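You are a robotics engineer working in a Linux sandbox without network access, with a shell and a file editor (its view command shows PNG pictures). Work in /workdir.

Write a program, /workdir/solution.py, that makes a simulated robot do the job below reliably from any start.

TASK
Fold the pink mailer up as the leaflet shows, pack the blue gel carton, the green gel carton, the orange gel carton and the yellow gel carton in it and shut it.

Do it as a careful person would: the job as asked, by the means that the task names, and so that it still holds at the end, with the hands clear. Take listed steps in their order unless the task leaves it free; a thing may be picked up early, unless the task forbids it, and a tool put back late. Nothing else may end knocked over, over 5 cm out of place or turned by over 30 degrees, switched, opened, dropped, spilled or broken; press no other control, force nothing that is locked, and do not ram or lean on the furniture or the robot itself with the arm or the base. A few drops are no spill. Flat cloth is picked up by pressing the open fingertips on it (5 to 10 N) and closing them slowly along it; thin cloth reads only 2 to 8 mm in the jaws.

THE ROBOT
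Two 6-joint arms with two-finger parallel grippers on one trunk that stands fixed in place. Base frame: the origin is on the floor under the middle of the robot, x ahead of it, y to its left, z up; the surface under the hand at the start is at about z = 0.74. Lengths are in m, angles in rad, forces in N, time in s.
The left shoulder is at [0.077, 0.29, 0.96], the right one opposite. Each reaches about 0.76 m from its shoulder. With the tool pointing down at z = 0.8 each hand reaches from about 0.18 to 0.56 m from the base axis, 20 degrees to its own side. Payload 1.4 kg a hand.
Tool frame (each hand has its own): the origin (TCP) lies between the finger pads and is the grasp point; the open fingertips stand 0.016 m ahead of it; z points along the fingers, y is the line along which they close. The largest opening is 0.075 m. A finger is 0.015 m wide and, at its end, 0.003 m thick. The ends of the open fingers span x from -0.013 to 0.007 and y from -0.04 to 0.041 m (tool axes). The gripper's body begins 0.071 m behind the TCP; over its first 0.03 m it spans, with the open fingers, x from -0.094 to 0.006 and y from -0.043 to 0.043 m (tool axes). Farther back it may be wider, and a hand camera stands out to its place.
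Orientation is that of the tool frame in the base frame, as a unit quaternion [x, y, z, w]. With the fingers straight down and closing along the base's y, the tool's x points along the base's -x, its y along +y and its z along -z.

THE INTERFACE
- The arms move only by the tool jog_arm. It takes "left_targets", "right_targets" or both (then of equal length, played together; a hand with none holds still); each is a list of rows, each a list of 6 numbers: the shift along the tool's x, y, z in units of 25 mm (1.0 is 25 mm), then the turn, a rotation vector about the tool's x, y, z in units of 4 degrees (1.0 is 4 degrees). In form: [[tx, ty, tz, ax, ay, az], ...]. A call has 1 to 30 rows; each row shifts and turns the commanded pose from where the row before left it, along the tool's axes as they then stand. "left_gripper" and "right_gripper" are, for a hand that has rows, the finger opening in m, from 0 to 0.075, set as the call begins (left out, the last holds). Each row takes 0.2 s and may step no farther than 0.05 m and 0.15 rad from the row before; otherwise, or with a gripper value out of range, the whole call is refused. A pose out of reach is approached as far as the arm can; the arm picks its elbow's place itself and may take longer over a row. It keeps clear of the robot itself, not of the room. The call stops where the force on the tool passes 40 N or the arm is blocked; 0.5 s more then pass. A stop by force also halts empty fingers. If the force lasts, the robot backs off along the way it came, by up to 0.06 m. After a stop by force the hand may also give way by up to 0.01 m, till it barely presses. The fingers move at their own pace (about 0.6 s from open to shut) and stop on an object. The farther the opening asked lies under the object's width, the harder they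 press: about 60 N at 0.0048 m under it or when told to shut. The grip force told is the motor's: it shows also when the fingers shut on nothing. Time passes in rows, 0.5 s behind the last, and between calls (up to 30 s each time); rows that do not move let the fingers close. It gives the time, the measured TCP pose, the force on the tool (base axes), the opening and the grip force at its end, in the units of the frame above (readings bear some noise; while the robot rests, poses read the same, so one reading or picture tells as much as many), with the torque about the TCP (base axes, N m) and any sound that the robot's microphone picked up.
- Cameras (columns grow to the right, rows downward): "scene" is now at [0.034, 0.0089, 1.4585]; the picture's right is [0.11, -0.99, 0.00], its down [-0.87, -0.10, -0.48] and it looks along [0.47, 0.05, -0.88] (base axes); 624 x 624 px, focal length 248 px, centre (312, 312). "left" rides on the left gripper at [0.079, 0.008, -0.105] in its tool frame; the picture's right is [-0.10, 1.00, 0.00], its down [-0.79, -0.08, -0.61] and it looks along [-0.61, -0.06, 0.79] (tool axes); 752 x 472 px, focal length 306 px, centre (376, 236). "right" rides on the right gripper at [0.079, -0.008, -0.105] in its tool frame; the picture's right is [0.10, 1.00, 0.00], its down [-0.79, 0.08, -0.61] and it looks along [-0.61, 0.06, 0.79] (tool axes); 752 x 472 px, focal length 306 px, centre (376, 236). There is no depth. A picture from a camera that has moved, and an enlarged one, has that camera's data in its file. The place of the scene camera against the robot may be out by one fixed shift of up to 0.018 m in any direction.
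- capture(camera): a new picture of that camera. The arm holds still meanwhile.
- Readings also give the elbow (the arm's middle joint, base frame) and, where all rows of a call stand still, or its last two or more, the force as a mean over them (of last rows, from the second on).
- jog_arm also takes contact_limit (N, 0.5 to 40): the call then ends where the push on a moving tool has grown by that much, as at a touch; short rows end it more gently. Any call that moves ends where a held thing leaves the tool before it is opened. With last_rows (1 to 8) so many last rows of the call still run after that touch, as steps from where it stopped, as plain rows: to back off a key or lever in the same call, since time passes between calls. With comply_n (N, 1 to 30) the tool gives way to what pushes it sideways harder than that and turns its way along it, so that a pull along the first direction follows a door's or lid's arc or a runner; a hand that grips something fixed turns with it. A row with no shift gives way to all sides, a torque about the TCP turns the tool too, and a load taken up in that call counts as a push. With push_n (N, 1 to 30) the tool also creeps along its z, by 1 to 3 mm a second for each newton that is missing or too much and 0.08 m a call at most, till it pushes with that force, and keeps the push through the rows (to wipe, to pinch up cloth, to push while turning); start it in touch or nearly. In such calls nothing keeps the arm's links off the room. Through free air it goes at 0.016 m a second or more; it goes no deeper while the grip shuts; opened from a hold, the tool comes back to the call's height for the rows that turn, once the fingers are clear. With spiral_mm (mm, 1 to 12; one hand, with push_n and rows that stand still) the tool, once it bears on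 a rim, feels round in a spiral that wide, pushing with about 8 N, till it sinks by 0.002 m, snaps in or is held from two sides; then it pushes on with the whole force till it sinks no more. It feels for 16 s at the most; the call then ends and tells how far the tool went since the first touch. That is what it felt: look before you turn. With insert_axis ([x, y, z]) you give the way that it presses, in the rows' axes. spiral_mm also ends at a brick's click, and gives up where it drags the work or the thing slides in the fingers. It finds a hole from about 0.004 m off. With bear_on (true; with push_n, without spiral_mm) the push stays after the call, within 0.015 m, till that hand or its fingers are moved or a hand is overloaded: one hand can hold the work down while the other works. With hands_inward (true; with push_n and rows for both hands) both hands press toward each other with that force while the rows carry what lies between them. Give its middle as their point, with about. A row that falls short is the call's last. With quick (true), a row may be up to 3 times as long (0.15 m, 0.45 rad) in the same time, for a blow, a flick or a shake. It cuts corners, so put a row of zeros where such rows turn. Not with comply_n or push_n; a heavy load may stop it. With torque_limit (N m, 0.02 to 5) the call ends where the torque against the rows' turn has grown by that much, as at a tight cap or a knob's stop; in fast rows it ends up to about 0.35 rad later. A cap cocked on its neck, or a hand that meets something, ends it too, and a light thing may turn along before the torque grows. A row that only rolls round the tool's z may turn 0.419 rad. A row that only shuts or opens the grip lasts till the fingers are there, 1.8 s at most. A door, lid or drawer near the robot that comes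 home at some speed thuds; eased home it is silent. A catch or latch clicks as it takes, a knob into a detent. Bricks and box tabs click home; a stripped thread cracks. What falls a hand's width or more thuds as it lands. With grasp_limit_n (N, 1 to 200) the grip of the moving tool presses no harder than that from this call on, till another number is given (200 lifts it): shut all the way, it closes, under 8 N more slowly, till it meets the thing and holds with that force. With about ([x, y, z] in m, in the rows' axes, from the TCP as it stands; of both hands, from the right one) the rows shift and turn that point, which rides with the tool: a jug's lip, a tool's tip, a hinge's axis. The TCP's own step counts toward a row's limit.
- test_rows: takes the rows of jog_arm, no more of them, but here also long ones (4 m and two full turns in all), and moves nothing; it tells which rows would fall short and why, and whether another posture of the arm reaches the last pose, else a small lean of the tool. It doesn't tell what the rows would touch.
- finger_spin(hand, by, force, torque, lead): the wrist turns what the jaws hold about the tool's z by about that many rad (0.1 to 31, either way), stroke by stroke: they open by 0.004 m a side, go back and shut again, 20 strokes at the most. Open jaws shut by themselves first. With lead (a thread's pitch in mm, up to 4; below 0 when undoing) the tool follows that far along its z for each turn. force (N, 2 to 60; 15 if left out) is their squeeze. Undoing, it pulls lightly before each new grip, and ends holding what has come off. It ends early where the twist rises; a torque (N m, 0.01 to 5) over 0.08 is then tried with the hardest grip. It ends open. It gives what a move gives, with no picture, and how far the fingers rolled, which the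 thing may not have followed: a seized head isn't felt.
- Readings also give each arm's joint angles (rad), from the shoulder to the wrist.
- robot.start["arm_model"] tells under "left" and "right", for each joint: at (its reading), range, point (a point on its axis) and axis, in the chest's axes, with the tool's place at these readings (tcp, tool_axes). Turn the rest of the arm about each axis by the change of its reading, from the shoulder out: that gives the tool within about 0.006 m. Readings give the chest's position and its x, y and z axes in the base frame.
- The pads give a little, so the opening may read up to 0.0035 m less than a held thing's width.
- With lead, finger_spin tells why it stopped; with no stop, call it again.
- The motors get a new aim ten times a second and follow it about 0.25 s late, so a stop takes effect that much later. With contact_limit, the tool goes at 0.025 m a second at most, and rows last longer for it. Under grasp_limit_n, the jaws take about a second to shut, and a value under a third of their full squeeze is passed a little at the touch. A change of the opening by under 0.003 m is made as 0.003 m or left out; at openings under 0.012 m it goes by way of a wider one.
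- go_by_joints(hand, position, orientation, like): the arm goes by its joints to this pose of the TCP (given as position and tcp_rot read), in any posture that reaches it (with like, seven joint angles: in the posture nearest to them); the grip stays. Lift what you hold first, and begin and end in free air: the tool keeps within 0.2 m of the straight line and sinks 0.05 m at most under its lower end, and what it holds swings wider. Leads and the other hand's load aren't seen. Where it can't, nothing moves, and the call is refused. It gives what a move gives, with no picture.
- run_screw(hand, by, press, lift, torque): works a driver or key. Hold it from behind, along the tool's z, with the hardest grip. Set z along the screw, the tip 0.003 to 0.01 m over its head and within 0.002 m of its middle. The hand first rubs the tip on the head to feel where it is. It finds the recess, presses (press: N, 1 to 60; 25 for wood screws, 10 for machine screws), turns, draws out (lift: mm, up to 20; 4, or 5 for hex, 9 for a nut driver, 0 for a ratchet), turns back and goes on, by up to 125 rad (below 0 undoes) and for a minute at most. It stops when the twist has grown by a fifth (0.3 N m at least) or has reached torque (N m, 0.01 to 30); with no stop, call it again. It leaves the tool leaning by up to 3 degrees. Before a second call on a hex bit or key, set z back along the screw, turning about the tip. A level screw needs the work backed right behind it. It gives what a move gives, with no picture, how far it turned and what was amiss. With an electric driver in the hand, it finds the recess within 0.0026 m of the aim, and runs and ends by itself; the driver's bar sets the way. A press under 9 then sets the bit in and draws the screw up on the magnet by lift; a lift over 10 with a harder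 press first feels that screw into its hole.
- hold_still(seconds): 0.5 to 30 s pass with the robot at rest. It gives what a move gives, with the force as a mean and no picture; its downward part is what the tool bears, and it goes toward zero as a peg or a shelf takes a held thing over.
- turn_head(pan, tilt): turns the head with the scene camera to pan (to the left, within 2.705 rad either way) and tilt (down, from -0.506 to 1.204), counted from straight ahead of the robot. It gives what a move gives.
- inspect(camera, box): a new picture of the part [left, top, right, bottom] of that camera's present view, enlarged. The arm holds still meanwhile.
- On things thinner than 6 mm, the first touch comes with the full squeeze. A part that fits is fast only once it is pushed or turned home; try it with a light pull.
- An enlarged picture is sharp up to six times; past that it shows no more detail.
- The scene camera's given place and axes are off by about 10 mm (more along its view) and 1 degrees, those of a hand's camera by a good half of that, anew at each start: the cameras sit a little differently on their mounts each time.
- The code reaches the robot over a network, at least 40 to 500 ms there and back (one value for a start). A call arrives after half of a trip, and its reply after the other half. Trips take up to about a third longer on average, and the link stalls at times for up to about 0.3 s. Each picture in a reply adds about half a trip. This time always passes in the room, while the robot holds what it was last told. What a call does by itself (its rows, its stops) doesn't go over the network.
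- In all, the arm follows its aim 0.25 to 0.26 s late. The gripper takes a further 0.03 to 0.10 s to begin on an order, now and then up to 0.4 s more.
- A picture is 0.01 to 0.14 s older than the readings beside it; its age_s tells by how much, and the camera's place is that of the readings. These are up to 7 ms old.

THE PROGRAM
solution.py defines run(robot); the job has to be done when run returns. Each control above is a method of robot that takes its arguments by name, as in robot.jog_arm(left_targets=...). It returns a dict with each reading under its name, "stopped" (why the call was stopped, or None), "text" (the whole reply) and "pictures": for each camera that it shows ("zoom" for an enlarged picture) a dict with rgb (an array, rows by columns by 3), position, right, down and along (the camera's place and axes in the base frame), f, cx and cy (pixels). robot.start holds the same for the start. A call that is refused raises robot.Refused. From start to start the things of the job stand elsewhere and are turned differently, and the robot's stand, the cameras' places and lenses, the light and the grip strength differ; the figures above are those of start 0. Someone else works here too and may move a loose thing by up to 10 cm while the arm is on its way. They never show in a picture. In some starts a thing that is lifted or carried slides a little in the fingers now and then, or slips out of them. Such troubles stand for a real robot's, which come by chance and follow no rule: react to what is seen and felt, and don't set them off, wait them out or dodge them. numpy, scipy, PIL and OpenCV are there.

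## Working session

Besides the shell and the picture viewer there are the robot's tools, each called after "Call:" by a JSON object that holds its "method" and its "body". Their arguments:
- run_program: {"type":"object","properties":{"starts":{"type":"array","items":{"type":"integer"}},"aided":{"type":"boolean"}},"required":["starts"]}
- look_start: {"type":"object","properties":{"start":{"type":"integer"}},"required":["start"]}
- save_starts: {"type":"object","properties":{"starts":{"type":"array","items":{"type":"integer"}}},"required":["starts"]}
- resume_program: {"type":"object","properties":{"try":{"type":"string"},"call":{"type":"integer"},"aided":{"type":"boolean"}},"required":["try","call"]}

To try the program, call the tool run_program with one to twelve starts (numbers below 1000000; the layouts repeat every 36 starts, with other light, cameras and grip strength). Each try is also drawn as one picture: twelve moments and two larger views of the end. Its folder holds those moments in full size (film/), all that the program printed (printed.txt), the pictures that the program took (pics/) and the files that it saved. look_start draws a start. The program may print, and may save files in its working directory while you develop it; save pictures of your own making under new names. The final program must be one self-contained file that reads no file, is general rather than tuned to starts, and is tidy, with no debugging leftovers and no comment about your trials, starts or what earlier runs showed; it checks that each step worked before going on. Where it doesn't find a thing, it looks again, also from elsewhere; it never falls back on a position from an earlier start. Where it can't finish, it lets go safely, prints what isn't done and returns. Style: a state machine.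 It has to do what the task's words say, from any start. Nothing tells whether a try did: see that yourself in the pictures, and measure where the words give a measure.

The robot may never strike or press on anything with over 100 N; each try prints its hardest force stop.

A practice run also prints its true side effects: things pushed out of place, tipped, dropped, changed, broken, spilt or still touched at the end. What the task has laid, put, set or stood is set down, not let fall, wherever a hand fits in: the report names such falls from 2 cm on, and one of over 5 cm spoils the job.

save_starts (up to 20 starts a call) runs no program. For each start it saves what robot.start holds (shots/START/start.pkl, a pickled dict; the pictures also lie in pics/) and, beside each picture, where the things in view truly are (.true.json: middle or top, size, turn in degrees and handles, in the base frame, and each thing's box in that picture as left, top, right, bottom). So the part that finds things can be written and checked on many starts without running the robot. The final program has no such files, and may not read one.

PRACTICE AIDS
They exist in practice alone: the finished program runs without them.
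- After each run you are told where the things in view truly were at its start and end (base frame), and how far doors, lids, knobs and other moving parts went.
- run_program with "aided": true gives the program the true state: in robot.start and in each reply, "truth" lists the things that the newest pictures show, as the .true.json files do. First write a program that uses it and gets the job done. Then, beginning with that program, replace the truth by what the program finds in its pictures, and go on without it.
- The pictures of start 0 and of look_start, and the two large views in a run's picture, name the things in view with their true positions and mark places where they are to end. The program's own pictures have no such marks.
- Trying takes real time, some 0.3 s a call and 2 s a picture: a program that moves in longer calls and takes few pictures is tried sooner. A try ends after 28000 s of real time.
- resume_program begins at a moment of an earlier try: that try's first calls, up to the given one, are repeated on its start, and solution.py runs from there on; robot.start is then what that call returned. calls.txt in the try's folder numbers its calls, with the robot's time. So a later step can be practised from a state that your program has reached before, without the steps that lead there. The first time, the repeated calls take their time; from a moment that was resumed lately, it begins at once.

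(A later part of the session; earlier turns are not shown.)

```bash
cd /workdir && sed -n 260,520p src/37_moves.py
```

```text
LIFT = [(8, 5, 28, 53, 0.8, 52), (22, 8, 32, 51, 1.6, 52), (43, 9, 34, 49, 1.8, 50), (63, 9, 35, 48, 1.9, 47),
        (79, 9, 35, 48, 2.0, 44), (88, 10, 37, 48, 2.3, 42), (76, 7, 31, 48, 1.5, 44), (63, 3, 25, 48, 0.8, 46),
        (51, 0, 19, 48, 0, 48)]
ROLL = [(58, 53, 15, 34, 0.7, 54), (70, 55, 16, 34, 1.1, 53), (79, 53, 16, 34, 0.8, 50), (88, 51, 15, 34, 0.7, 45),
        (90, 64, 21, 34, 2.6, 37), (90, 76, 28, 34, 4.2, 28), (90, 86, 36, 35, 5.0, 17), (90, 88, 52, 42, 4.0, 6),
        (90, 88, 62, 48, 3.4, 0), (90, 86, 76, 50, 3.4, 0)]
CURL_DEPTH, SEAT_LEVER = 6.5, 30.0


def lift_track(angles, side, steepness):
    """The shut fingers go under a side flap and stand its outer wall up."""
    names = flap_names(side)
    mailer, inner, (upright, along, cost) = at_origin(angles), names[2], flap_ways(side)
    panel, edge, stations = PANELS[inner], 61 * np.cos(angles[inner]), []
    axes = turn(-steepness * LIFT[0][-1] * DEG * panel.axis) @ upright
    for out, height in ((edge + 26, 24), (edge + 14, 4), (edge - 8, 2.5)):
        tips = panel_spot(inner, out, along) + UP * (TABLE + height + tip_reach(axes, UP))
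        stations.append(Station(mailer, tips, axes, touch=height < 20, held=names if out < edge else [], cost=cost))
    for *folds, out, push, tilt in LIFT:
        shape, axes = flap_shape(mailer, side, folds), turn(-steepness * tilt * DEG * panel.axis) @ upright
        tips = under(shape, inner, out, along, axes)
        stations.append(Station(shape, tips, axes, held=names, force=push * shape.way(inner, UP)))
    return Track(stations + [Station(shape, tips + 20 * panel.outward - 20 * axes[:, :, 2], axes, touch=False)])


def curl_track(angles, side, last):
    """The fingers take a raised side flap down to its top strip, so that only the strip's outer crease can give."""
    names = outer, top, inner = flap_names(side)
    mailer, panel = at_origin(angles), PANELS[inner]
    sign, slant, along = combinations([1, -1], np.arange(-32, 33, 8) * DEG, [-40.0, -20.0, 0.0, 20.0, 40.0])
    grip = jaw_axes(UP, -panel.outward, sign, slant)

    def pinch(shape, back=0.0):
        axes = shape.frames[inner][1] @ grip
        return shape.point(inner, panel_spot(inner, 5.5 * abs(np.sin(slant)) - CURL_DEPTH, along)) - back * axes[:, :, 2], axes

    stations = [Station(mailer, *pinch(mailer, 90.0), 28.0, touch=False, cost=4 * slant ** 2),
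                Station(mailer, *pinch(mailer), 28.0, held=names)]
    folds = fold_angles(angles[top] + angles[inner] - 8 * DEG, last)
    for angle, moment in zip(folds, crease_moments(top, folds, angles[top])):
        shape = mailer.folded({outer: angles[outer] - 0.12 * (angle - folds[0]), top: angle, inner: 8 * DEG})
        tips, axes = pinch(shape)
        foot = shape.point(outer, panel_spot(outer, np.zeros(len(along)), along))
        stations.append(Station(shape, tips, axes, BOARD, held=names, spot=TIP + apply(np.swapaxes(axes, 1, 2), foot - tips),
                                force=-UP * 0.9 * moment / (WALL * np.cos(shape.angles[outer]))))
    return Track(stations + [Station(shape, *pinch(shape), 20.0, held=names),
                             Station(shape, *pinch(shape, 90.0), 20.0, touch=False)])


def seat_stations(mailer, side):
    """The jaws go round a double wall, stroke it downward and go away."""
    names, (upright, along, cost) = flap_names(side), flap_ways(side)
    shape, held = flap_shape(mailer, side, (90, 70, 110)), names + ear_names(side)
    foot = np.c_[np.full(len(along), side * EAR_AT), along, np.full(len(along), TABLE + BOARD)] + UP * tip_reach(upright, UP)
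    spot = TIP + SEAT_LEVER * PANELS[names[2]].outward @ upright
    return [Station(shape, foot + UP * 10, upright, 3 * BOARD, held=held),
            Station(shape, foot + UP * 25, upright, 16.0, held=held),
            Station(shape, foot + UP * 6, upright, 3 * BOARD, held=held, force=-UP * SEAT_PRESS, spot=spot),
            Station(shape, foot + UP * 25, upright, 24.0, held=held),
            Station(shape, foot + UP * 85, upright, 24.0, touch=False, cost=cost)]


def seat_track(angles, side):
    stations = seat_stations(at_origin(angles), side)
    return Track(stations[:-3:-1] + stations)


def roll_track(angles, side, steepness):
    """One finger stands the outer wall up; the other rolls the curled flap over the ears and down inside."""
    names = outer, top, inner = flap_names(side)
    mailer, panel, (upright, along, _) = at_origin(angles), PANELS[inner], flap_ways(side)
    held, rest, stations = names + ear_names(side), np.array([angles[name] / DEG for name in names]), []
    for *folds, out, push, tilt in [(*rest, 34, 0.0, 54)] + ROLL:
        ahead = np.clip((rest[2] - 10 - (folds[2] if stations else 15)) / 20, 0, 1)
        folds, out = np.maximum(folds, rest), out + ahead * (14 - out)
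        shape = flap_shape(mailer, side, folds)
        tilted = turn(-tilt * DEG * np.interp(sum(folds), [130, 190], [steepness, 1]) * panel.axis)
        axes, across, normal = tilted @ upright, tilted @ panel.outward, shape.way(outer, UP)
        tips, gap, prop = under(shape, inner, out, along, axes), 44.0, 0.0
        if not stations:
            away, start = -shape.way(inner, UP), tips + across * gap / 2
            stations = [Station(shape, start + 15 * away - 30 * axes[:, :, 2], axes, gap, touch=False),
                        Station(shape, start + 8 * away, axes, gap)]
        if folds[0] > 65 or ahead > 0.5:
            gap = (BOARD / 2 + (tips.mean(0) - shape.point(outer, PANELS[outer].hinge)) @ normal) / -(across @ normal)
            prop = (3.9 * (folds[0] - 46) - push * (out + WALL * np.cos(sum(folds[1:]) * DEG))) / 58 * (push > 0)
        stations.append(Station(shape, tips + across * gap / 2, axes, gap, held=held, force=push * shape.way(inner, UP) + prop * normal))
    return Track(stations + seat_stations(mailer, side))


def pinch_drag(angles):
    """The fingers come down over the standing front wall and pinch it."""
    mailer, edges = at_origin(angles), [(u, -LID_AT) for u in (-70, -40, 40, 70)]
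    pinch = pinch_ways('front', edges, (0, 1, 0), np.arange(-50, 51, 10) * DEG)[0]
    return [Station(mailer, *pinch(mailer, -25.0), 30.0, touch=False), Station(mailer, *pinch(mailer), 30.0, held=['front']),
            Station(mailer, *pinch(mailer), BOARD, held=['front'])]


def press_drag(angles, spot):
    """The shut fingertips press on a spot of something, which sticks to them better than to the table."""
    mailer, tips = at_origin(angles), spot + UP * tip_reach(DOWNWARD, UP)
    return [Station(mailer, tips + UP * 35, DOWNWARD, touch=False, cost=3 * (1 + DOWNWARD[:, 2, 2])),
            Station(mailer, tips + UP * 4, DOWNWARD), Station(mailer, tips, DOWNWARD, force=-UP * DRAG_PRESS)]


def wing_track(angles, side, last):
    """The shut fingers push a wing of the standing lid over; the lid gives way a little meanwhile."""
    mailer, name = at_origin(angles), f'{SIDES[side]} wing'
    folds = fold_angles(angles[name], last)
    moments = crease_moments(name, folds, angles[name])
    leans = 10 * DEG * np.cos(folds) * moments / moments.max()
    shapes = [mailer.folded({name: angle, 'lid': angles['lid'] + lean}) for angle, lean in zip(folds, leans)]
    return free_track(stroke_stations(shapes, name, [panel_spot(name, 42.0, 190.0)] * len(folds), [{name: m} for m in moments]))


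def tuck_track(angles, last, lean):
    """The fingers pinch the tuck flap and fold it over; they push the lid back, since the wrist can't turn that far."""
    mailer, folds, stations = at_origin(angles), fold_angles(angles['tuck'], last), []
    ways = [pinch_ways('tuck', [(side * u, v) for u, v in ((0, 315), (40, 315), (71, 315), (83, 311.5), (90, 303.5))],
                       (0, -1, 0), -side * np.arange(0, 81, 10) * DEG)[0] for side in SIDES]

    def pinch(shape, depth=PINCH_DEPTH):
        return [np.concatenate(parts) for parts in zip(*(way(shape, depth) for way in ways))]

    flat = (pinch(mailer)[0] - mailer.frames['tuck'][0]) @ mailer.frames['tuck'][1]
    cost = shortfall(-(flat @ PANELS['tuck'].normals.T - PANELS['tuck'].offsets).max(1), 13.0, 7.0)
    leans = np.r_[np.interp(folds[:-3], [last - 2 * lean, last], [-angles['lid'], lean]), np.linspace(lean, kept(lean), 4)[1:]]
    for fold, back, own, lid in zip(folds, leans, crease_moments('tuck', folds, angles['tuck']), crease_moments('lid', leans, 0.0)):
        shape = mailer.folded({'tuck': fold, 'lid': -back})
        tips, axes = pinch(shape)
        centre = shape.point('lid', panel_spot('lid', np.full(len(flat), LID_DEPTH * lid / max(own + lid, 1.0)), flat[:, 0]))
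        stations.append(Station(shape, tips, axes, BOARD, held=['tuck'], force=-(own + lid) / LID_DEPTH * shape.way('lid', UP),
                                spot=TIP + apply(np.swapaxes(axes, 1, 2), centre - tips)))
    return Track([Station(mailer, *pinch(mailer, -30.0), 30.0, touch=False, cost=cost), Station(mailer, *pinch(mailer), 30.0, held=['tuck'])]
                 + stations + [Station(shape, *pinch(shape), 30.0, held=['tuck']), Station(shape, *pinch(shape, -30.0), 30.0, touch=False)])


# Angles of the lid and the tuck flap; how far behind their crease one finger lies on the lid; the angle between the
# lid and the line of closing; the opening; the pushes on the lid and on the flap.
CLOSING = [(15, 106, 22, 77, 42.5, 2.4, 3.8), (33, 108, 29, 67, 42.5, 2.8, 4.1), (50, 112, 37, 60, 42.5, 3.8, 4.8),
           (61, 114, 40, 55, 42.5, 5.0, 5.3), (71, 114, 45, 38.5, 42.5, 6.0, 6.5), (77, 97, 32, 22, 62, 5.0, 0),
           (85, 92, 30, 16, 62, 6.0, 0), (92, 88, 30, 10, 62, 7.0, 0), (90, 90, 30, 12, 62, 0, 0)]


def closing_track(angles):
    """The open fingers straddle the crease of the tuck flap; one brings the lid down, the other keeps the flap bent in."""
    mailer, first = at_origin(angles), angles['lid'] / DEG + 9
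    sign, along, lean = combinations([1, -1], [-40.0, -20.0, 0.0, 20.0, 40.0], np.arange(-56, 57, 8) * DEG)
    rows = [row for row in CLOSING if row[0] > first + 8]
    start = [np.interp(first, [-5] + [row[0] for row in CLOSING], [value] + [row[k] for row in CLOSING])
             for k, value in enumerate((-5, 106, 16.3, 84, 42.5, 2.4, 3.8))]
    stations = []
    for lid, tuck, behind, slope, gap, on_lid, on_tuck in [(first, *start[1:])] + rows:
        shape = mailer.folded({'lid': lid * DEG, 'tuck': tuck * DEG})
        closing = shape.way('lid', (0, np.cos(slope * DEG), np.sin(slope * DEG)))
        axes = jaw_axes(closing, shape.way('lid', (0, -np.sin(slope * DEG), np.cos(slope * DEG))), sign, lean)
        corner = 5.5 * abs(np.sin(lean))[:, None] * shape.way('lid', (0, np.sin(slope * DEG), -np.cos(slope * DEG)))
        tips = shape.point('lid', panel_spot('lid', LID_DEPTH - behind, along) - UP * BOARD / 2) + closing * gap / 2 + corner
        if not stations:
            out = np.linalg.norm(tips[0] - corner[0] + closing * gap / 2 - shape.point('tuck', panel_spot('tuck', 0.0, along[0])))
            spot = panel_spot('tuck', out, 0.0)
            for share in (0, 0.5):
                early = mailer.folded({name: angles[name] + share * (shape.angles[name] - angles[name]) for name in ('lid', 'tuck')})
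                place = tips + early.point('tuck', spot) - shape.point('tuck', spot) - 4 * closing
                if not share:
                    stations = [Station(early, place - 12 * early.way('tuck', UP) - 22 * axes[:, :, 2], axes, gap + 8, touch=False),
                                Station(early, place - 7 * early.way('tuck', UP), axes, gap + 8, cost=(along / 60) ** 2)]
                stations.append(Station(early, place, axes, gap + 8, held=['tuck'], force=share * on_tuck * early.way('tuck', UP)))
        stations.append(Station(shape, tips, axes, gap, held=['lid', 'tuck'], cost=0.1 * lean ** 2,
                                force=on_lid * shape.way('lid', UP) + on_tuck * shape.way('tuck', UP)))
    return Track(stations + [Station(shape, tips + UP * 45, axes, gap, touch=False)], *stepping(len(lean), 15))


def shut_track(angles):
    """The fingertips press the lid down."""
    mailer, shut = at_origin(angles), np.pi - angles['back']
    lids = np.r_[np.linspace(angles['lid'], shut + 2 * DEG, 5), shut + np.array([1, 0, -3]) * DEG]
    shapes = [mailer.folded({'lid': angle, 'tuck': 95 * DEG}) for angle in lids]
    moments = [{'lid': 115.0 * push} for push in (1, 4, 5, 6, 10, 6, 2, 0)]
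    return free_track(stroke_stations(shapes, 'lid', [panel_spot('lid', 115.0, 0.0)] * len(shapes), moments, 7.0))


CARTON = np.array([85.0, 36.0, 36.0])
CARTON_PLACES = [(68.0, 12 * DEG), (-68.0, -12 * DEG), (23.0, 0.0), (-23.0, 0.0)]
CARTON_GAP, CARTON_DEPTH, CARTON_GRIP, RAKE, PULL = 52.0, 16.0, 8.0, 55.0, 45.0
FETCH_GRIPS = [-24.0, -12.0, 0.0, 12.0], np.arange(-24, 25, 8) * DEG
CARTON_BALLS = np.array([(x, 0, 0, 24) for x in (-26, 0, 26)], float)


def carton_stations(mailer, carton, shifts, twists):
    """Ways to take a carton by its sides, with the tool leaning along it and twisted round it.

    Gives the stations that lift it, and the fingertips and the tool in the frame of the carton as it is then held.
    """
    end, sign, lean, shift, twist = combinations([0, np.pi], [1, -1], np.arange(0, 57, 7) * DEG, shifts, twists)
    grip = jaw_axes(np.array([0.0, 1.0, 0.0]), -UP, sign, -lean)
    spot = np.outer(shift, (1, 0, 0)) + np.outer(CARTON[2] / 2 - CARTON_DEPTH - 6 * abs(np.sin(twist)), UP)
    lying = mailer.axes.T @ carton.axes @ about(2, end) @ about(0, twist)
    tips, axes = (carton.middle - mailer.place * (1, 1, 0)) @ mailer.axes + apply(lying, spot), lying @ grip
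    cost = 4 * twist ** 2 + ((shift - 12 * np.sin(lean)) / 40) ** 2 + 0.2 * lean ** 2
    shape, gap = at_origin(mailer.angles), CARTON_GAP + 20 * np.sin(max(twists))
    return [Station(shape, tips - 25 * axes[:, :, 2] + UP * 30, axes, gap, touch=False, cost=cost), Station(shape, tips, axes, gap),
            Station(shape, tips + UP * 48, axes, CARTON[1], touch=False)], spot, grip, lying


def pack_track(mailer, carton, place):
    """The fingers take a carton and set it down in the mailer with its length from front to back."""
    stations, spot, grip, _ = carton_stations(mailer, carton, [-12.0, 0.0, 12.0, 24.0], np.array([-10, -5, 0, 5, 10]) * DEG)
    shape, (across, tilt) = stations[0].mailer, CARTON_PLACES[place]
    packed = about(1, -tilt) @ about(2, np.pi / 2)
    middle = np.array([across, -3.0, TABLE + BOARD + CARTON[2] / 2 * (np.cos(tilt) + abs(np.sin(tilt)))])
    tips, axes = middle + spot @ packed.T, packed @ grip
    stations += [Station(shape, tips + offset, axes, gap) for offset, gap in (
        ((-np.sin(tilt) * 40, -8, 78), CARTON[1]), ((-np.sin(tilt) * 20, -3, 42), CARTON[1]), ((0, 0, 0), CARTON[1] + 5),
        (UP * 45 - 35 * axes[:, :, 2], CARTON[1] + 5))]
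    return Track(stations, spot=spot, grip=grip)


def fetch_track(mailer, carton, goal, end):
    """The fingers take a carton as best they can, and set it down at a handier place on the table."""
    stations, spot, grip, lying = carton_stations(mailer, carton, *FETCH_GRIPS)
    lying = about(2, goal.heading + end - carton.heading) @ lying
    middle = (goal.middle - mailer.place * (1, 1, 0)) @ mailer.axes
    tips, axes = middle + apply(lying, spot) + UP * 18 * abs(lying[:, 2, 1:2]), lying @ grip
    stations += [Station(stations[0].mailer, tips + offset, axes, gap) for offset, gap in (
        (UP * 45, CARTON[1]), (UP * 20, CARTON[1]), (0, stations[0].gap), (UP * 30 - 25 * axes[:, :, 2], stations[0].gap))]
    return Track(stations, spot=spot, grip=grip, goal=goal)


def rake_track(mailer, carton, way):
    """The slanted fingers reach over a carton and draw it sideways."""
    back = way * carton.axes[:, 1] @ mailer.axes
    along, shape = np.cross(UP, back), at_origin(mailer.angles)
    sign, slope, swing = combinations([1, -1], np.arange(32, 61, 7) * DEG, np.arange(-40, 41, 10) * DEG)
    pointing = -np.outer(np.cos(slope), back) - np.outer(np.sin(slope), UP) + np.outer(np.tan(swing), along)
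    axes = tool_axes(pointing, np.outer(sign, along))
    edge = (carton.middle - mailer.place * (1, 1, 0)) @ mailer.axes + (UP - back) * CARTON[2] / 2
    tips = edge + 17 * axes[:, :, 2] - np.outer(6 / np.sin(slope), back)
    offsets = [UP * 45 + 10 * back, UP * 10 - 5 * back, -4 * back, RAKE * back, (RAKE - 8) * back + UP * 45]
    return Track([Station(shape, tips + offset, axes, cost=swing ** 2 + (slope - 60 * DEG) ** 2) for offset in offsets],
                 goal=Block(carton.middle + way * RAKE * carton.axes[:, 1], CARTON, carton.heading))


def pull_track(mailer, carton, way):
    """The shut fingertips press on a carton and draw it along its length."""
    shift = way * PULL * carton.axes[:, 0]
    spots = carton.middle + UP * CARTON[2] / 2 + np.outer([0.25, 1.25], shift) - mailer.place * (1, 1, 0)
    first, last = (press_drag(mailer.angles, spot @ mailer.axes) for spot in spots)
    return Track(first + last[::-1], goal=Block(carton.middle + shift, CARTON, carton.heading))
```

```bash
cd /workdir && cat src/58_planner.py src/56_eyes.py
```

```text
# ---------------------------------------------------------------- choosing plans, and places for the mailer
# A pose of the mailer is x, y and its heading; the last counts as the arc that a point of the lid goes.

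POSE_SCALE = np.array([1.0, 1.0, 150.0])
POSE_STEP = np.array([20.0, 20.0, 10 * DEG])
POSES = np.array([260.0, -160.0, -130 * DEG]) + POSE_STEP * np.moveaxis(np.indices((14, 28, 15)), 0, -1)
HOME = np.array([390.0, 60.0, -90 * DEG])
GOOD_PLAN, POOR_PLAN = 0.3, 0.9
TOW_SCALE = np.array([1.0, 1.0, 450.0])
TOW_SPOTS = [('base', 0, 45), ('base', 0, -20), ('front', 0, -98), ('lid', 0, 170), ('tuck', 0, 285)] + [
    (part if part == 'base' else f'{name} {part}', side * u, v) for side, name in SIDES.items() for part, u, v in (
        ('base', 55, 10), ('outer', 140, 0), ('inner', 208, 0), ('front ear', 135, -95), ('back ear', 135, 95), ('wing', 122, 205))]
AREAS = np.array([cv2.contourArea(panel.outline[:, :2].astype('f4')) for panel in PANELS.values()])


def pose_of(mailer):
    return np.array([*mailer.place[:2], (mailer.heading + 1.5 * np.pi) % (2 * np.pi) - 1.5 * np.pi])


def pose_distance(a, b):
    return np.linalg.norm((a - b) * POSE_SCALE, axis=-1)


def plan_cost(plans):
    return sum(plan.cost for plan in plans) if plans else np.inf


def best_plans(options, mailer, table):
    """The cheapest plans, for the working arm and any holding one, among some choices; None if none can be done."""
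    best = None
    for work, hold in options:
        for side in SIDES:
            plans = solve_pair(work, hold, mailer, side, table) if hold else (work.solve(mailer, side, table),)
            if plans and plans[0] and plan_cost(plans) < plan_cost(best):
                best = plans
    return best


def mailer_room(mailer, table, poses):
    """How far the card would be from other things, and its base from dropping off the table, in some poses."""
    origins, axes = frames_of(at_origin({**mailer.angles, 'back': mailer.angles['back'] * (mailer.angles['back'] > TIPPING)}))
    edge = (origins[EDGE_PANEL] + apply(axes[EDGE_PANEL], EDGE_POINT))[EDGE_IS_CUT][::3]
    points = np.vstack([CUBE[::2] * (75, 25, 0), edge]) @ np.swapaxes(about(2, poses[..., 2]), -1, -2) + poses[..., None, :] * (1, 1, 0)
    balls = np.concatenate([points, np.zeros(points.shape[:-1] + (1,))], -1).astype('f4')
    return np.minimum(table.room(balls[..., 4:, :]).min(-1), table.support(points[..., :4, :]).min(-1))


def towed(mailer, name, spot, shift):
    """The poses that the mailer goes through while a spot of a panel is drawn along a line.

    It trails like a cart, the less so, the wider the panel is that the finger presses on the table.
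    """
    middles = np.array([mailer.point(each, panel.middle)[:2] @ (1, 1j) for each, panel in PANELS.items()])
    radii, centre = np.array([panel.radius for panel in PANELS.values()]), np.average(middles, weights=AREAS)
    spread = np.average(abs(middles - centre) ** 2 + radii ** 2 / 3, weights=AREAS) + 6 * PANELS[name].radius ** 2
    spot, step, angles = spot[:2] @ (1, 1j), shift @ (1, 1j) / 8, [0.0]
    for _ in range(8):
        lever = (spot - centre) * np.exp(1j * angles[-1])
        angles.append(angles[-1] + (lever.conjugate() * step).imag / (abs(lever) ** 2 + spread))
    places = spot + step * np.arange(9) + (mailer.place[:2] @ (1, 1j) - spot) * np.exp(1j * np.array(angles))
    return np.c_[places.real, places.imag, pose_of(mailer)[2] + angles]


class Route:
    """The ways by which the mailer can be slid to other poses."""

    STEPS = np.moveaxis(np.indices((3, 3, 3)), 0, -1).reshape(-1, 3)

    def __init__(self, mailer, table, empty):
        self.mailer, self.table, self.start, self.empty = mailer, table, pose_of(mailer), empty
        self.pinches = mailer.angles['front'] > STANDING
        self.grip = pinch_drag(mailer.angles) if self.pinches else press_drag(mailer.angles, UP * (TABLE + BOARD))
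        self.room, self.least = mailer_room(mailer, table, POSES), min(mailer_room(mailer, table, self.start) - 1, 4)
        toll = 1 + np.maximum(15 - self.room, 0) ** 2 / 20 + 1e3 * (self.room < self.least - 8)
        away = pose_distance(POSES, self.start)
        self.length = self.direct = np.where(away < away.min() + 15, away * toll, np.inf)
        strides = pose_distance(POSE_STEP * (self.STEPS - 1), 0)[:, None, None, None] * toll
        for _ in range(45):
            padded = np.pad(self.length, 1, constant_values=np.inf)
            tries = np.array([padded[tuple(map(slice, step, step + toll.shape))] for step in self.STEPS]) + strides
            self.length = tries.min(0)
        tries[13] = np.inf
        self.back = self.STEPS[tries.argmin(0)] - 1

    def goals(self):
        """The cells that can be reached, those near the usual place of work first."""
        cells = np.argwhere((self.room > 8) & (self.length < 3000))
        remoteness = (pose_distance(POSES, HOME) + 0.2 * self.length + 4 * np.maximum(20 - self.room, 0))[tuple(cells.T)]
        order = np.argsort(remoteness)
        return list(zip(map(tuple, cells[order]), remoteness[order]))

    def poses_to(self, cell):
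        corners = [POSES[cell]]
        while self.length[cell] < self.direct[cell]:
            cell = tuple(cell + self.back[cell])
            corners.append(POSES[cell])
        poses = [self.start]
        while corners:
            for index, corner in enumerate(corners):
                line = np.linspace(poses[-1], corner, 2 + int(pose_distance(poses[-1], corner) / 12))[1:]
                if index == len(corners) - 1 or mailer_room(self.mailer, self.table, line).min() >= self.least:
                    break
            poses, corners = poses + list(line), corners[:index]
        return [Mailer.lying(*pose, self.mailer.angles) for pose in poses]

    def slide(self, mailers, grip):
        """A plan to keep a grip on the mailer through some poses, or None."""
        above, at, held = grip
        track = Track([above, at] + [held] * len(mailers) + [at, above])
        plans = single_plan([track], mailers[:1] * 2 + mailers + mailers[-1:] * 2, self.table)
        return plans[0] if plan_cost(plans) < POOR_PLAN else None

    def tow(self, goal):
        """A plan to draw the mailer by a pressed spot as near to a pose as can be, and where it then lies; or None."""
        mailer, options = self.mailer, []
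        for name, u, v in TOW_SPOTS:
            spot = mailer.point(name, (u, v, BOARD / 2))
            if abs(corners_of(mailer)[NAMES.index(name), :, 2] - TABLE).max() < 4:
                fit = least_squares(lambda shift: (towed(mailer, name, spot, shift)[-1] - goal) * TOW_SCALE, (0, 0), bounds=(-170, 170))
                poses = towed(mailer, name, spot, fit.x)
                if mailer_room(mailer, self.table, poses).min() >= self.least - 2:
                    options.append((np.linalg.norm(fit.fun) + 0.1 * np.linalg.norm(fit.x), spot, fit.x, poses[-1]))
        for left, spot, shift, end in sorted(options, key=lambda option: option[0]):
            if left < 0.75 * np.linalg.norm((goal - self.start) * TOW_SCALE):
                line = [Mailer.lying(*(self.start + (*part, 0)), mailer.angles) for part in np.linspace(0 * shift, shift, 6)]
                plan = self.slide(line, press_drag(mailer.angles, (spot - mailer.place * (1, 1, 0)) @ mailer.axes))
                if plan:
                    return plan, Mailer.lying(*end, mailer.angles)
        return None

    def drag(self, cell):
        """A plan to slide the mailer toward a cell as far as one arm can in one go, and where it then lies."""
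        mailers = self.poses_to(cell)
        counts = np.unique(np.ceil(np.linspace(0, len(mailers), 7)[1:]).astype(int).clip(2))[::-1]
        for count in counts if self.pinches else ():
            plan = self.slide(mailers[:count], self.grip)
            if plan:
                return plan, mailers[count - 1]
        for count in counts if self.empty else ():
            found = self.tow(pose_of(mailers[count - 1]))
            if found:
                return found
        raise Trouble('no way to slide the mailer')

    def find_place(self, cost_at, most=80):
        """The cell in which the mailer lies best by some measure of cost, and that cost."""
        best, tried = (np.inf, None, np.inf), {}
        for coarse in (True, False):
            for cell, remoteness in self.goals():
                if remoteness / 500 + 0.1 > best[0] or len(tried) > most + 25 * (not coarse):
                    break
                near = [cost for other, cost in tried.items() if pose_distance(POSES[other], POSES[cell]) < 45]
                if cell not in tried and (not near if coarse else min(near, default=np.inf) < best[2] + 0.2):
                    mailer = Mailer.lying(*POSES[cell], self.mailer.angles)
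                    tried[cell] = cost_at(mailer)
                    if tried[cell] + remoteness / 500 < best[0] and self.slide([mailer], self.grip):
                        best = tried[cell] + remoteness / 500, cell, tried[cell]
        return best[1:]


def snug(block):
    """A carton as it counts when the fingers work beside it."""
    return Block(block.middle, CARTON - (0, 5, 3), block.heading)


def handy_spots(mailer, table, carton):
    """Ways to lay a carton on the free table near the mailer, the shortest moves first."""
    x, y, heading = combinations(np.arange(300, 561, 40.0), np.arange(-320, 441, 40.0), np.arange(-90, 90, 30) * DEG)
    middles = np.c_[x, y, np.full(len(x), TABLE + CARTON[2] / 2)]
    balls = placed(CARTON_BALLS, middles, about(2, heading))
    good = np.flatnonzero((table.room(balls).min(1) > 25) & (table.support(balls).min(1) > 30)
                          & (np.min([mailer.distance(name, middles) for name in PANELS], axis=0) > 85))
    order = np.argsort(np.linalg.norm(middles[good] - carton.middle, axis=1) + 2 * abs(x[good] - 380) + 60 * abs(heading[good]))
    return [Block(middles[k], CARTON, heading[k]) for k in good[order]]


def single_plan(tracks, mailer, table):
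    return best_plans([(track, None) for track in tracks], mailer, table)


def pick_cost(mailer, table, carton):
    return plan_cost(single_plan([Track(carton_stations(mailer, carton, *FETCH_GRIPS)[0])], mailer, table))


def packing_cost(mailer, table, place):
    """How ill the mailer lies for packing the cartons that are left."""
    bare = table.holding({})
    costs = [plan_cost(single_plan([pack_track(mailer, carton, place)], mailer, bare)) for carton in table.cartons.values()]
    costs = [cost if cost < GOOD_PLAN else min(cost, pick_cost(mailer, bare, carton) + 0.25, 2.0)
             for cost, carton in zip(costs, table.cartons.values())]
    return (np.mean(costs) + max(costs)) / 2 + 2 * (abs(pose_of(mailer) - HOME) > (70, 150, 25 * DEG)).any()


def nudges(mailer, table, colour, carton):
    """Ways to draw a carton toward the robot without taking it: what it would then cost to take, the kind, the colour and a plan."""
    for kind, make, axis in (('pull', pull_track, 0), ('rake', rake_track, 1)):
        track = make(mailer, carton, np.sign(((HOME[0], 0, 0) - carton.middle) @ carton.axes[:, axis]))
        goal = track.facts['goal']
        plans = single_plan([track], mailer, table) if table.room(placed(CARTON_BALLS, goal.middle + UP * 15, goal.axes)).min() > -9 else None
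        yield plan_cost(plans) + min(pick_cost(mailer, table, goal), 2.0), kind, colour, plans


def carton_plan(mailer, table, place):
    """What to do next for a place in the mailer: pack a carton, or fetch, pull or rake one nearer. Gives that, its colour and a plan."""
    cartons = sorted(table.cartons.items(), key=lambda item: min(np.linalg.norm(item[1].middle - arm_base(side)) for side in SIDES))
    beside = {colour: table.holding({other: snug(block) for other, block in cartons if other != colour}) for colour, _ in cartons}
    found = [('pack', colour, single_plan([pack_track(mailer, carton, place)], mailer, beside[colour])) for colour, carton in cartons]

    def least():
        return min(plan_cost(plans) for *_, plans in found)

    for colour, carton in cartons:
        if least() > GOOD_PLAN and pick_cost(mailer, beside[colour], carton) < least():
            handy = (spot for spot in handy_spots(mailer, beside[colour], carton)[:150]
                     if plan_cost(single_plan([pack_track(mailer, spot, place)], mailer, beside[colour])) < GOOD_PLAN)
            for spot, _ in zip(handy, range(12)):
                tracks = [fetch_track(mailer, carton, spot, end) for end in (0, np.pi)]
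                found.append(('fetch', colour, single_plan(tracks, mailer, beside[colour])))
                if least() < GOOD_PLAN:
                    break
    if least() > POOR_PLAN:
        found += [min((nudge for colour, carton in cartons for nudge in nudges(mailer, beside[colour], colour, carton)),
                      key=lambda nudge: nudge[0])[1:]]
    kind, colour, plans = min(found, key=lambda each: plan_cost(each[2]) + 0.15 * (each[0] != 'pack'))
    if not plans:
        raise Trouble('no carton can be reached')
    return kind, colour, plans[0]
# ---------------------------------------------------------------- the cameras and their calibration

CALIBRATION_SPREAD = np.r_[[2 * DEG] * 6, [6.0] * 3, [0.6 * DEG] * 3]
ARM_NOISE = np.repeat([0.7, 0.2 * DEG], 3)
FAR_REACHES, NEAR_REACHES = (30, 20, 12, 8, 5, 3, 3), (12, 8, 5, 3, 3)


class Eyes:
    """Takes pictures, and knows where the cameras truly are and how they show the wood."""

    def __init__(self, body):
        self.body, self.robot, self.camera, self.last, self.wood = body, body.robot, None, None, {}
        for arm in body.arms:
            tcp, axes = tool_pose(arm.reading, arm.side)
            place, camera_axes = camera_of(self.robot.start['pictures'][arm.name])
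            arm.mount = (place - tcp) @ axes, axes.T @ camera_axes

    def hidden(self, carrier=None):
        balls = [arm.balls() + (0, 0, 0, 10) for arm in self.body.arms if arm is not carrier]
        balls += [placed(arm.load, *arm.pose) + (0, 0, 0, 6) for arm in self.body.arms if arm.load is not None]
        if carrier:
            balls.append(placed(hand_balls(carrier.gap, FINE_FINGER) + (0, 0, 0, 5), *carrier.pose))
        return np.vstack(balls)

    def aim_head(self, pan):
        self.body.take(self.robot.turn_head(pan=pan, tilt=1.0))
        self.body.wait(1)
        self.camera = None

    def wide(self):
        picture = self.robot.capture(camera='scene')['pictures']['scene']
        self.camera = self.camera or camera_of(picture)
        self.last = View(picture, self.camera, self.hidden())
        return self.last

    def close(self, points, margin):
        """An enlarged picture of some points and what lies within a margin round them."""
        wide = self.last.seen_from(*self.camera)
        pixels = wide.pixels(np.reshape(points, (-1, 1, 3)) + margin * np.vstack([np.eye(2, 3), -np.eye(2, 3)])).reshape(-1, 2)
        full = min(wide.open.shape)
        size = int(np.clip(np.ptp(pixels, axis=0).max(), full / 6, full))
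        left, top = np.clip((pixels.min(0) + pixels.max(0) - size) / 2, 0, full - size).astype(int).tolist()
        picture = self.robot.inspect(camera='scene', box=[left, top, left + size, top + size])['pictures']['zoom']
        return View(picture, self.camera, self.hidden())

    def hand(self, arm):
        self.body.wait(0.5)
        return View(self.robot.capture(camera=arm.name)['pictures'][arm.name], arm.camera(arm.q), self.hidden(arm))


def survey_postures(scene, arm, points, count):
    """Postures over the middle of the table, as unlike each other as can be, in which the hand's camera sees some points."""
    random = np.random.default_rng(count)
    q = arm.posture(random.uniform((250, -200, TABLE + 95), (560, 380, TABLE + 190), (6000, 3)), random.choice(GRID, 6000))
    q = q[joint_room(q) > 0.15]
    places, axes = arm.camera(q)
    local = (points - places[:, None]) @ axes
    seen = (abs(local[..., :2]) < local[..., 2:] * (1.1, 0.7)).all(-1) & ((local[..., 1] < 0) | (abs(local[..., 0]) > 0.6 * local[..., 2]))
    worth = seen * (places[:, 2:] - TABLE) / np.maximum(np.linalg.norm(local, axis=-1), 280) ** 3
    q = q[np.argsort(-worth.sum(1))[:len(q) // 5]]
    q = q[scene.room(q, arm.side, 0.0, 45.0) >= 45][:150]
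    if len(q) < count:
        raise Trouble('no room to look from nearby')
    chosen, scale = [q[0]], np.array([2, 2, 1.5, 1, 1, 0.7])
    while len(chosen) < count:
        chosen.append(q[np.linalg.norm((q[:, None] - chosen) * scale, axis=-1).min(1).argmax()])
    route = [arm.aim]
    while chosen:
        route.append(chosen.pop(int(np.linalg.norm((chosen - route[-1]) * JOINT_REACH, axis=1).argmin())))
    return route[1:]


class Calibration:
    """Finds the joints' offsets and the mounts of the hand's cameras from pictures of the flat mailer in several places."""

    def __init__(self, arms):
        self.arms, self.mounts = arms, [arm.mount for arm in arms]
        self.guesses, self.mailers, self.shots, self.fits = [], [], [], {}
        self.spread, self.x = np.tile(CALIBRATION_SPREAD, 2), np.zeros(24)

    def adopt(self, x):
        self.x, x = x, x * self.spread
        for arm, (place, axes), own in zip(self.arms, self.mounts, x[:24].reshape(2, 12)):
            arm.offsets, arm.mount = own[:6], (place + own[6:9], turn(own[9:]) @ axes)
        self.mailers = [shifted(guess, own) for guess, own in zip(self.guesses, x[24:].reshape(-1, 3))]

    def measure(self, index, spread, reaches):
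        """Find from where, in the mailer's frame, a picture was taken."""
        arm, reading, view, place = self.shots[index]
        mailer = self.mailers[place]
        _, view, covariance, (good, bad) = fit_camera(mailer, view.seen_from(*arm.camera(arm.true(reading))), spread, reaches)
        self.fits.pop(index, None)
        if good > 50 and good > 3 * bad:
            weight = np.linalg.cholesky(np.linalg.inv(covariance + np.diag(ARM_NOISE ** 2))).T
            self.fits[index] = (pivot_of(view.place, view.axes) - mailer.place) @ mailer.axes, mailer.axes.T @ view.axes, weight

    def misses(self, x):
        self.adopt(x)
        misses = [x]
        for index, (pivot, axes, weight) in self.fits.items():
            arm, reading, _, place = self.shots[index]
            camera, mailer = arm.camera(arm.true(reading)), self.mailers[place]
            misses.append(weight @ np.r_[pivot_of(*camera) - mailer.point('base', pivot), turn_vector(camera[1] @ (mailer.axes @ axes).T)])
        return np.concatenate(misses)

    def add(self, mailer, shots):
        """Take in the shots (arm, reading, view) of the mailer in one more place; gives that place."""
        self.shots += [(*shot, len(self.guesses)) for shot in shots]
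        self.guesses.append(mailer)
        self.spread = np.r_[self.spread, 15.0, 15.0, 1.2 * DEG]
        self.adopt(np.r_[self.x, 0, 0, 0])
        for spread, reaches in (((30, 0.08), (40,) + FAR_REACHES), ((12, 0.04), (16,) + NEAR_REACHES), ((12, 0.04), (5, 3, 3))):
            for index in range(len(self.shots)):
                self.measure(index, spread, reaches)
            self.adopt(least_squares(self.misses, self.x, loss='soft_l1', f_scale=2.0, xtol=1e-3).x)
        return self.mailers[-1]

    def good_shots(self):
        """How many pictures have been of use to the arm that has the fewest."""
        return min(sum(self.shots[index][0] is arm for index in self.fits) for arm in self.arms)
```

```bash
cd /workdir && cat src/60_hands.py
```

```text
# ---------------------------------------------------------------- carrying out the tracks

PARKED = np.array([1.2, -0.1, 1.9, 1.3, 0.0, 0.0])


class Hands:
    """Takes the arms along their plans."""

    def __init__(self, body):
        self.body, self.mailer, self.table, self.busy = body, None, Table(), []

    def arm(self, plan):
        return self.body.arms[plan.side < 0]

    def go(self, arm, q, room=32.0):
        scene = Scene(self.mailer, self.table, self.body.other(arm).balls())
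        self.body.move(arm, timed(find_path(scene, arm.side, arm.opening, arm.aim, q, room), scene, arm.side, arm.opening))

    def park(self, arm):
        parked = PARKED * (arm.side, 1, 1, 1, 1, 1)
        if abs(arm.aim - parked).max() > 0.05:
            self.go(arm, parked)
            self.body.anchor(arm, arm.command)

    def slide(self, arm, corners, step=8.0, **options):
        """Take the fingertips along straight lines from where they are through some postures."""
        self.body.move(arm, straight([arm.aim, *corners], arm.side, step)[0], **options)

    def stay(self, arm, rows, force=None, spot=TIP, **options):
        self.body.move(arm, [arm.aim] * rows, force, spot, **options)

    def draw_back(self, arm, distance):
        tcp, axes = tool_pose(arm.aim, arm.side)
        q = joints_for(tcp - distance * axes[:, 2], axes, arm.side)
        q = [q for q in (q, joints_for(tcp + distance * UP, axes, arm.side)) if joint_room(q) > 0]
        self.slide(arm, q[:1] or [arm.aim - (0, distance / 400, 0, 0, 0, 0)])

    def approach(self, plan):
        """Bring an arm to the first station of its plan."""
        arm = self.arm(plan)
        if arm not in self.busy:
            self.busy.append(arm)
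            arm.opening = plan.track.stations[0].gap
            self.go(arm, plan.q[0])
        return arm

    def reach(self, plan):
        """Bring an arm to the second station of its plan."""
        arm = self.approach(plan)
        self.slide(arm, plan.q[1:2], grasp_limit_n=200)
        self.body.settle(arm)
        return arm

    def pry(self, plan):
        """Lift a flat panel by its edge far enough to leave it standing off the table."""
        arm, body, facts = self.reach(plan), self.body, plan.track.facts
        panel, width, inner = PANELS[facts['name']], facts['width'], facts['inner'][plan.ways[0]]
        tcp, axes = tool_pose(plan.q[2], arm.side)
        rolls = np.arange(0, facts['top'] + BOARD / width, 1.5 * DEG)
        path = arm.posture(tcp + axes @ (TIP + inner),
                           turn(np.multiply.outer(rolls, self.mailer.way(panel.parent, panel.axis))) @ axes, TIP + inner)
        presses = np.outer(pry_press(facts['squeeze'], rolls), -UP)
        press = presses[0]
        body.move(arm, [plan.q[2]] * 3, press / 4, TIP - 0.3 * inner)
        arm.opening = width - 1
        self.stay(arm, 2, press / 4, TIP - 0.3 * inner)
        self.stay(arm, 4, np.outer([0.4, 0.7, 1, 1], press), TIP + 0.2 * inner)
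        arm.opening = width - 16
        self.stay(arm, 4, press, TIP + 0.2 * inner, grasp_limit_n=facts['squeeze'])
        self.stay(arm, 3, press, TIP + np.outer([0.5, 0.8, 1], inner))
        self.note('shut', arm)  #DBG
        for part in np.array_split(np.arange(len(path)), 3):
            if arm.gap > arm.opening + 0.8:
                body.move(arm, path[part], presses[part], TIP + inner)
                press = presses[part[-1]]
                self.note('roll', arm)  #DBG
        if arm.gap > arm.opening + 0.8:
            body.wait(6)
        self.stay(arm, 5, np.outer([0.8, 0.6, 0.4, 0.2, 0.1], press), TIP + inner)
        arm.opening = min(arm.gap + 6, 75.0)
        self.stay(arm, 2)
        self.draw_back(arm, 35.0)
        self.note('off', arm)  #DBG

    def pushes(self, plan, first, last, step=4.0):
        """Postures, forces and their spots for the rows from one station of a plan to another."""
        stations, ways = plan.track.stations[first:last + 1], plan.ways[first:last + 1]
        path, progress = straight(plan.q[np.r_[first:last + 1, last]], plan.side, step, step * 0.6 * DEG)
        forces = [np.zeros(3) if station.force is None else self.mailer.axes @ station.force for station in stations]
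        return path, between(forces, progress), between([s.spot[way] for s, way in zip(stations, ways)], progress)

    def follow(self, plan, first, last, **options):
        self.body.move(self.arm(plan), *self.pushes(plan, first, last), **options)
        self.note('at %d' % last, self.arm(plan))  #DBG

    def steer(self, plan, first, last, rows=5):
        """Follow stations in short moves, and after each make up for what the card has pushed the arm aside."""
        arm, (path, forces, spots) = self.arm(plan), self.pushes(plan, first, last)
        start, end = (plan.track.stations[k].gap for k in (first, last))
        count = min(len(path), max(1 + len(path) // (rows + 1), int(abs(end - start) / 5)))
        for part in np.array_split(np.arange(len(path)), count):
            gap = start + (end - start) * (part.mean() + 1) / len(path)
            arm.opening = 0.0 if gap < 6 else max(gap, 12.5)
            self.body.move(arm, path[part], forces[part], spots[part])
            arm.correct()
        self.note('at %d' % last, arm)  #DBG

    def relax(self, arm):
        for share in (0.5, 0.0):
            arm.bias = share * arm.bias
            self.stay(arm, 1)

    def pinch(self, arm, q, force=200):
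        """Shut the fingers on a panel while going to a posture."""
        arm.opening = 0.0
        self.body.move(arm, np.r_[np.linspace(arm.aim, q, 4)[1:], [q] * 3], grasp_limit_n=force)
        self.note('pinch', arm)  #DBG
        if not 0.3 * BOARD < arm.gap < 3 * BOARD:
            raise Trouble('the fingers missed the card')

    def overfold(self, plan, force=200):
        """Pinch a wall and fold it far over, wait till its crease has given, bring it back and let go."""
        arm, top = self.reach(plan), len(plan.q) - 6
        self.pinch(arm, plan.q[2], force)
        for k in range(2, top, 2):
            self.follow(plan, k, min(k + 2, top))
        self.body.wait(9)
        self.note('held', arm, True)  #DBG
        self.follow(plan, top, top + 4)
        arm.opening = plan.track.stations[-1].gap
        self.stay(arm, 2)
        self.slide(arm, plan.q[-1:])
        self.note('off', arm)  #DBG

    def hold(self, plan):
        """Press the mailer down, and follow the stations that are left with the same force."""
        arm, stations = self.reach(plan), plan.track.stations
        force, spot = stations[2].force, stations[2].spot[plan.ways[2]]
        self.slide(arm, plan.q[2:3], 4.0)
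        self.note('touch', arm)  #DBG
        self.stay(arm, 6, np.outer([0.15, 0.3, 0.5, 0.75, 1, 1], force), spot)
        self.note('hold', arm)  #DBG
        for k in range(3, len(stations) - 1):
            force = force + np.clip(0.2 * arm.lag * (1, 1, 0), -1, 1)
            arm.opening = stations[k].gap
            self.body.move(arm, plan.q[k], force, spot)
            self.note('cinch', arm)  #DBG

    def unhold(self, plan):
        arm, station = self.arm(plan), plan.track.stations[2]
        self.stay(arm, 5, np.outer([0.75, 0.5, 0.3, 0.15, 0], station.force), station.spot[plan.ways[2]])
        self.slide(arm, plan.q[-1:])

    def work(self, action, plan, holder=None):
        """Carry out a plan, with the other hand holding the mailer if there is a plan for that."""
        if holder:
            self.hold(holder)
        self.mailer = self.mailer.folded(plan.track.stations[0].mailer.angles)
        result = action(plan)
        self.mailer = self.mailer.folded(plan.track.stations[-1].mailer.angles)
        if holder:
            self.unhold(holder)
        return result

    def stroke(self, plan):
        """Push a panel far over with the fingertips and wait till its crease has given."""
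        arm, top = self.reach(plan), len(plan.q) - 5
        for k in range(1, top, 3):
            self.steer(plan, k, min(k + 3, top))
        for _ in range(3):
            self.body.wait(2)
            arm.correct()
            self.stay(arm, 1, *[part[-1] for part in self.pushes(plan, top, top)[1:]])
        self.note('held', arm, True)  #DBG
        self.steer(plan, top, top + 3)
        self.relax(arm)
        self.slide(arm, plan.q[-1:])

    def roll(self, plan):
        """Roll a side flap over the ears, squeeze the double wall flat and work it down till its tabs have clicked."""
        arm, stations, self.body.heard = self.reach(plan), plan.track.stations, ''
        for k in range(1, len(stations) - 5):
            self.steer(plan, k, k + 1)
            if np.linalg.norm(arm.lag) > 18:
                raise Trouble('the side wall is stuck')
        self.relax(arm)
        for squeeze in (9, 12, 7, 14, 10):
            if not self.clicked():
                self.seat(plan, squeeze)
        arm.opening = stations[-1].gap
        self.stay(arm, 2, grasp_limit_n=200)
        self.slide(arm, plan.q[-2:])
        return self.clicked()

    def clicked(self):
        return self.body.heard.count('click') >= 2

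    def squeeze(self, arm, q):
        """Take the open jaws to a posture round a double wall and shut them hard."""
        arm.opening = max(arm.gap + 4, 16.0)
        self.stay(arm, 1, grasp_limit_n=200)
        self.slide(arm, [q])
        self.body.settle(arm, 1.5)
        arm.opening = 0.0
        self.stay(arm, 4)
        self.note('squeezed', arm)  #DBG

    def seat(self, plan, squeeze):
        """Stroke a double wall downward with a light grip.

        Squeezed flat, the tabs stand on the outer lips of their slots. So the tool is canted till the jaws gape a little,
        which lets the foot of the inner wall come away from the ears.
        """
        arm, (deep, top, bottom) = self.arm(plan), plan.q[-5:-2]
        for _ in range(2):
            if arm.gap > 3 * BOARD + 2.5:
                self.squeeze(arm, deep)
        self.squeeze(arm, top)
        flat, lever, press = arm.gap, plan.track.stations[-3].spot[plan.ways[-3]] - TIP, 0.8 * squeeze
        cant, floor = 0.8, tool_pose(bottom, arm.side)[0][2]
        self.stay(arm, 3, grasp_limit_n=squeeze)
        for q in np.linspace(top, bottom, 13)[1:]:
            if self.clicked() or arm.pose[0][2] < floor:
                break
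            self.body.move(arm, [q] * 2, -UP * press, TIP + lever * cant * 1.3 * squeeze / press)
            self.note('seat %.1f %.0f' % (cant, press), arm)  #DBG
            cant = np.clip(cant + 0.25 * (arm.gap < flat + 1.6) - 0.2 * (arm.gap > flat + 2.5), 0, 2.2)
            press = np.clip(press - np.clip(0.8 * arm.lag[2], -3, 3), 4, 24)
        self.stay(arm, 1)

    def close(self, plan):
        """Bring the lid down with its tuck flap bent in, and press it home."""
        arm, home = self.reach(plan), len(plan.q) - 3
        for k in range(1, home):
            self.steer(plan, k, k + 1)
        self.body.wait(10)
        self.note('held', arm, True)  #DBG
        self.steer(plan, home, home + 1)
        self.relax(arm)
        self.slide(arm, plan.q[-1:])

    def drag(self, plan, end=None):
        """Slide something by pressing on it, or the mailer by its front wall; the end is where the mailer then lies."""
        arm, push = self.reach(plan), plan.track.stations[2].force
        if push is None:
            self.pinch(arm, plan.q[2])
            self.slide(arm, plan.q[3:-2], 6.0)
            self.body.settle(arm)
        else:
            self.slide(arm, plan.q[2:3], 4.0)
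            self.stay(arm, 3, np.outer([0.4, 0.8, 1], push))
            path = straight(plan.q[2:-2], arm.side, 6.0)[0]
            for part in np.array_split(path, 1 + len(path) // 7) + [path[-1:]] * 2:
                self.body.move(arm, part, push)
                push = np.r_[np.clip(push + 0.15 * arm.lag, -5, 5)[:2], push[2]]
            self.note('pushed', arm)  #DBG
            self.stay(arm, 3, np.outer([0.6, 0.3, 0], push))
        self.mailer, arm.opening = end or self.mailer, plan.track.stations[-1].gap
        self.stay(arm, 2)
        self.note('dragged', arm)  #DBG
        self.slide(arm, plan.q[-1:])

    def rake(self, plan):
        """Draw a carton sideways."""
        arm = self.reach(plan)
        self.slide(arm, plan.q[2:4], 3.0)
        self.body.settle(arm)
        self.slide(arm, plan.q[4:], 6.0)

    def carry(self, plan, unmoved):
        """Take a carton, bring it to its place and set it down; or back, should the mailer have been moved meanwhile."""
        arm, stations, facts, way = self.arm(plan), plan.track.stations, plan.track.facts, plan.ways[0]
        load = np.c_[(CARTON_BALLS[:, :3] - facts['spot'][way]) @ facts['grip'][way] + TIP, CARTON_BALLS[:, 3]]
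        scene = Scene(self.mailer, self.table, self.body.other(arm).balls(), load)
        path = timed(find_path(scene, arm.side, CARTON[1], plan.q[2], plan.q[3], 22.0), scene, arm.side, CARTON[1])
        self.slide(arm, plan.q[1:2], 5.0)
        self.body.settle(arm)
        arm.opening = 0.0
        self.stay(arm, 10, grasp_limit_n=CARTON_GRIP)
        self.note('grip', arm)  #DBG
        self.check_grip(arm)
        arm.load = load
        self.slide(arm, plan.q[2:3], 6.0)
        self.check_grip(arm)
        self.body.move(arm, path)
        if not unmoved():
            self.body.move(arm, path[::-1])
            self.slide(arm, plan.q[2:0:-1], 6.0)
            raise Trouble('the mailer has been moved')
        self.slide(arm, plan.q[4:5], 6.0)
        self.body.settle(arm)
        self.note('above', arm)  #DBG
        self.check_grip(arm)
        self.slide(arm, plan.q[5:6], 4.0)
        self.stay(arm, 2)
        self.note('down', arm)  #DBG
        arm.load, arm.opening = None, arm.gap + stations[5].gap - CARTON[1]
        self.stay(arm, 3)
        self.slide(arm, plan.q[6:], 6.0)

    @staticmethod
    def grips(arm):
        return CARTON[1] - 6 < arm.gap < CARTON[1] + 5

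    def check_grip(self, arm):
        if not self.grips(arm):
            raise Trouble('the carton is not in the fingers')

    def let_go(self):
        """Set down what a hand holds, take all force off the card and draw the hands back, the last one to work first."""
        while self.busy:
            arm = self.busy.pop()
            load, arm.load, arm.bias, arm.aim = arm.load, None, np.zeros(6), arm.q
            self.stay(arm, 3)
            if load is not None and self.grips(arm):
                tcp, axes = arm.pose
                lower = joints_for(tcp - UP * (placed(load, tcp, axes)[:, 2].min() - TABLE - CARTON[2] / 2), axes, arm.side)
                if joint_room(lower) > 0:
                    with contextlib.suppress(Trouble):
                        self.slide(arm, [lower], 4.0, contact_limit=6)
            arm.opening = min(arm.gap + 10, 75.0)
            self.stay(arm, 3)
            self.draw_back(arm, 40.0)

    def clear(self):
        """Take both hands away from the mailer, beginning with the one that came last."""
        for arm in self.busy[::-1] + list(self.body.arms):
            self.park(arm)
        self.busy = []
```

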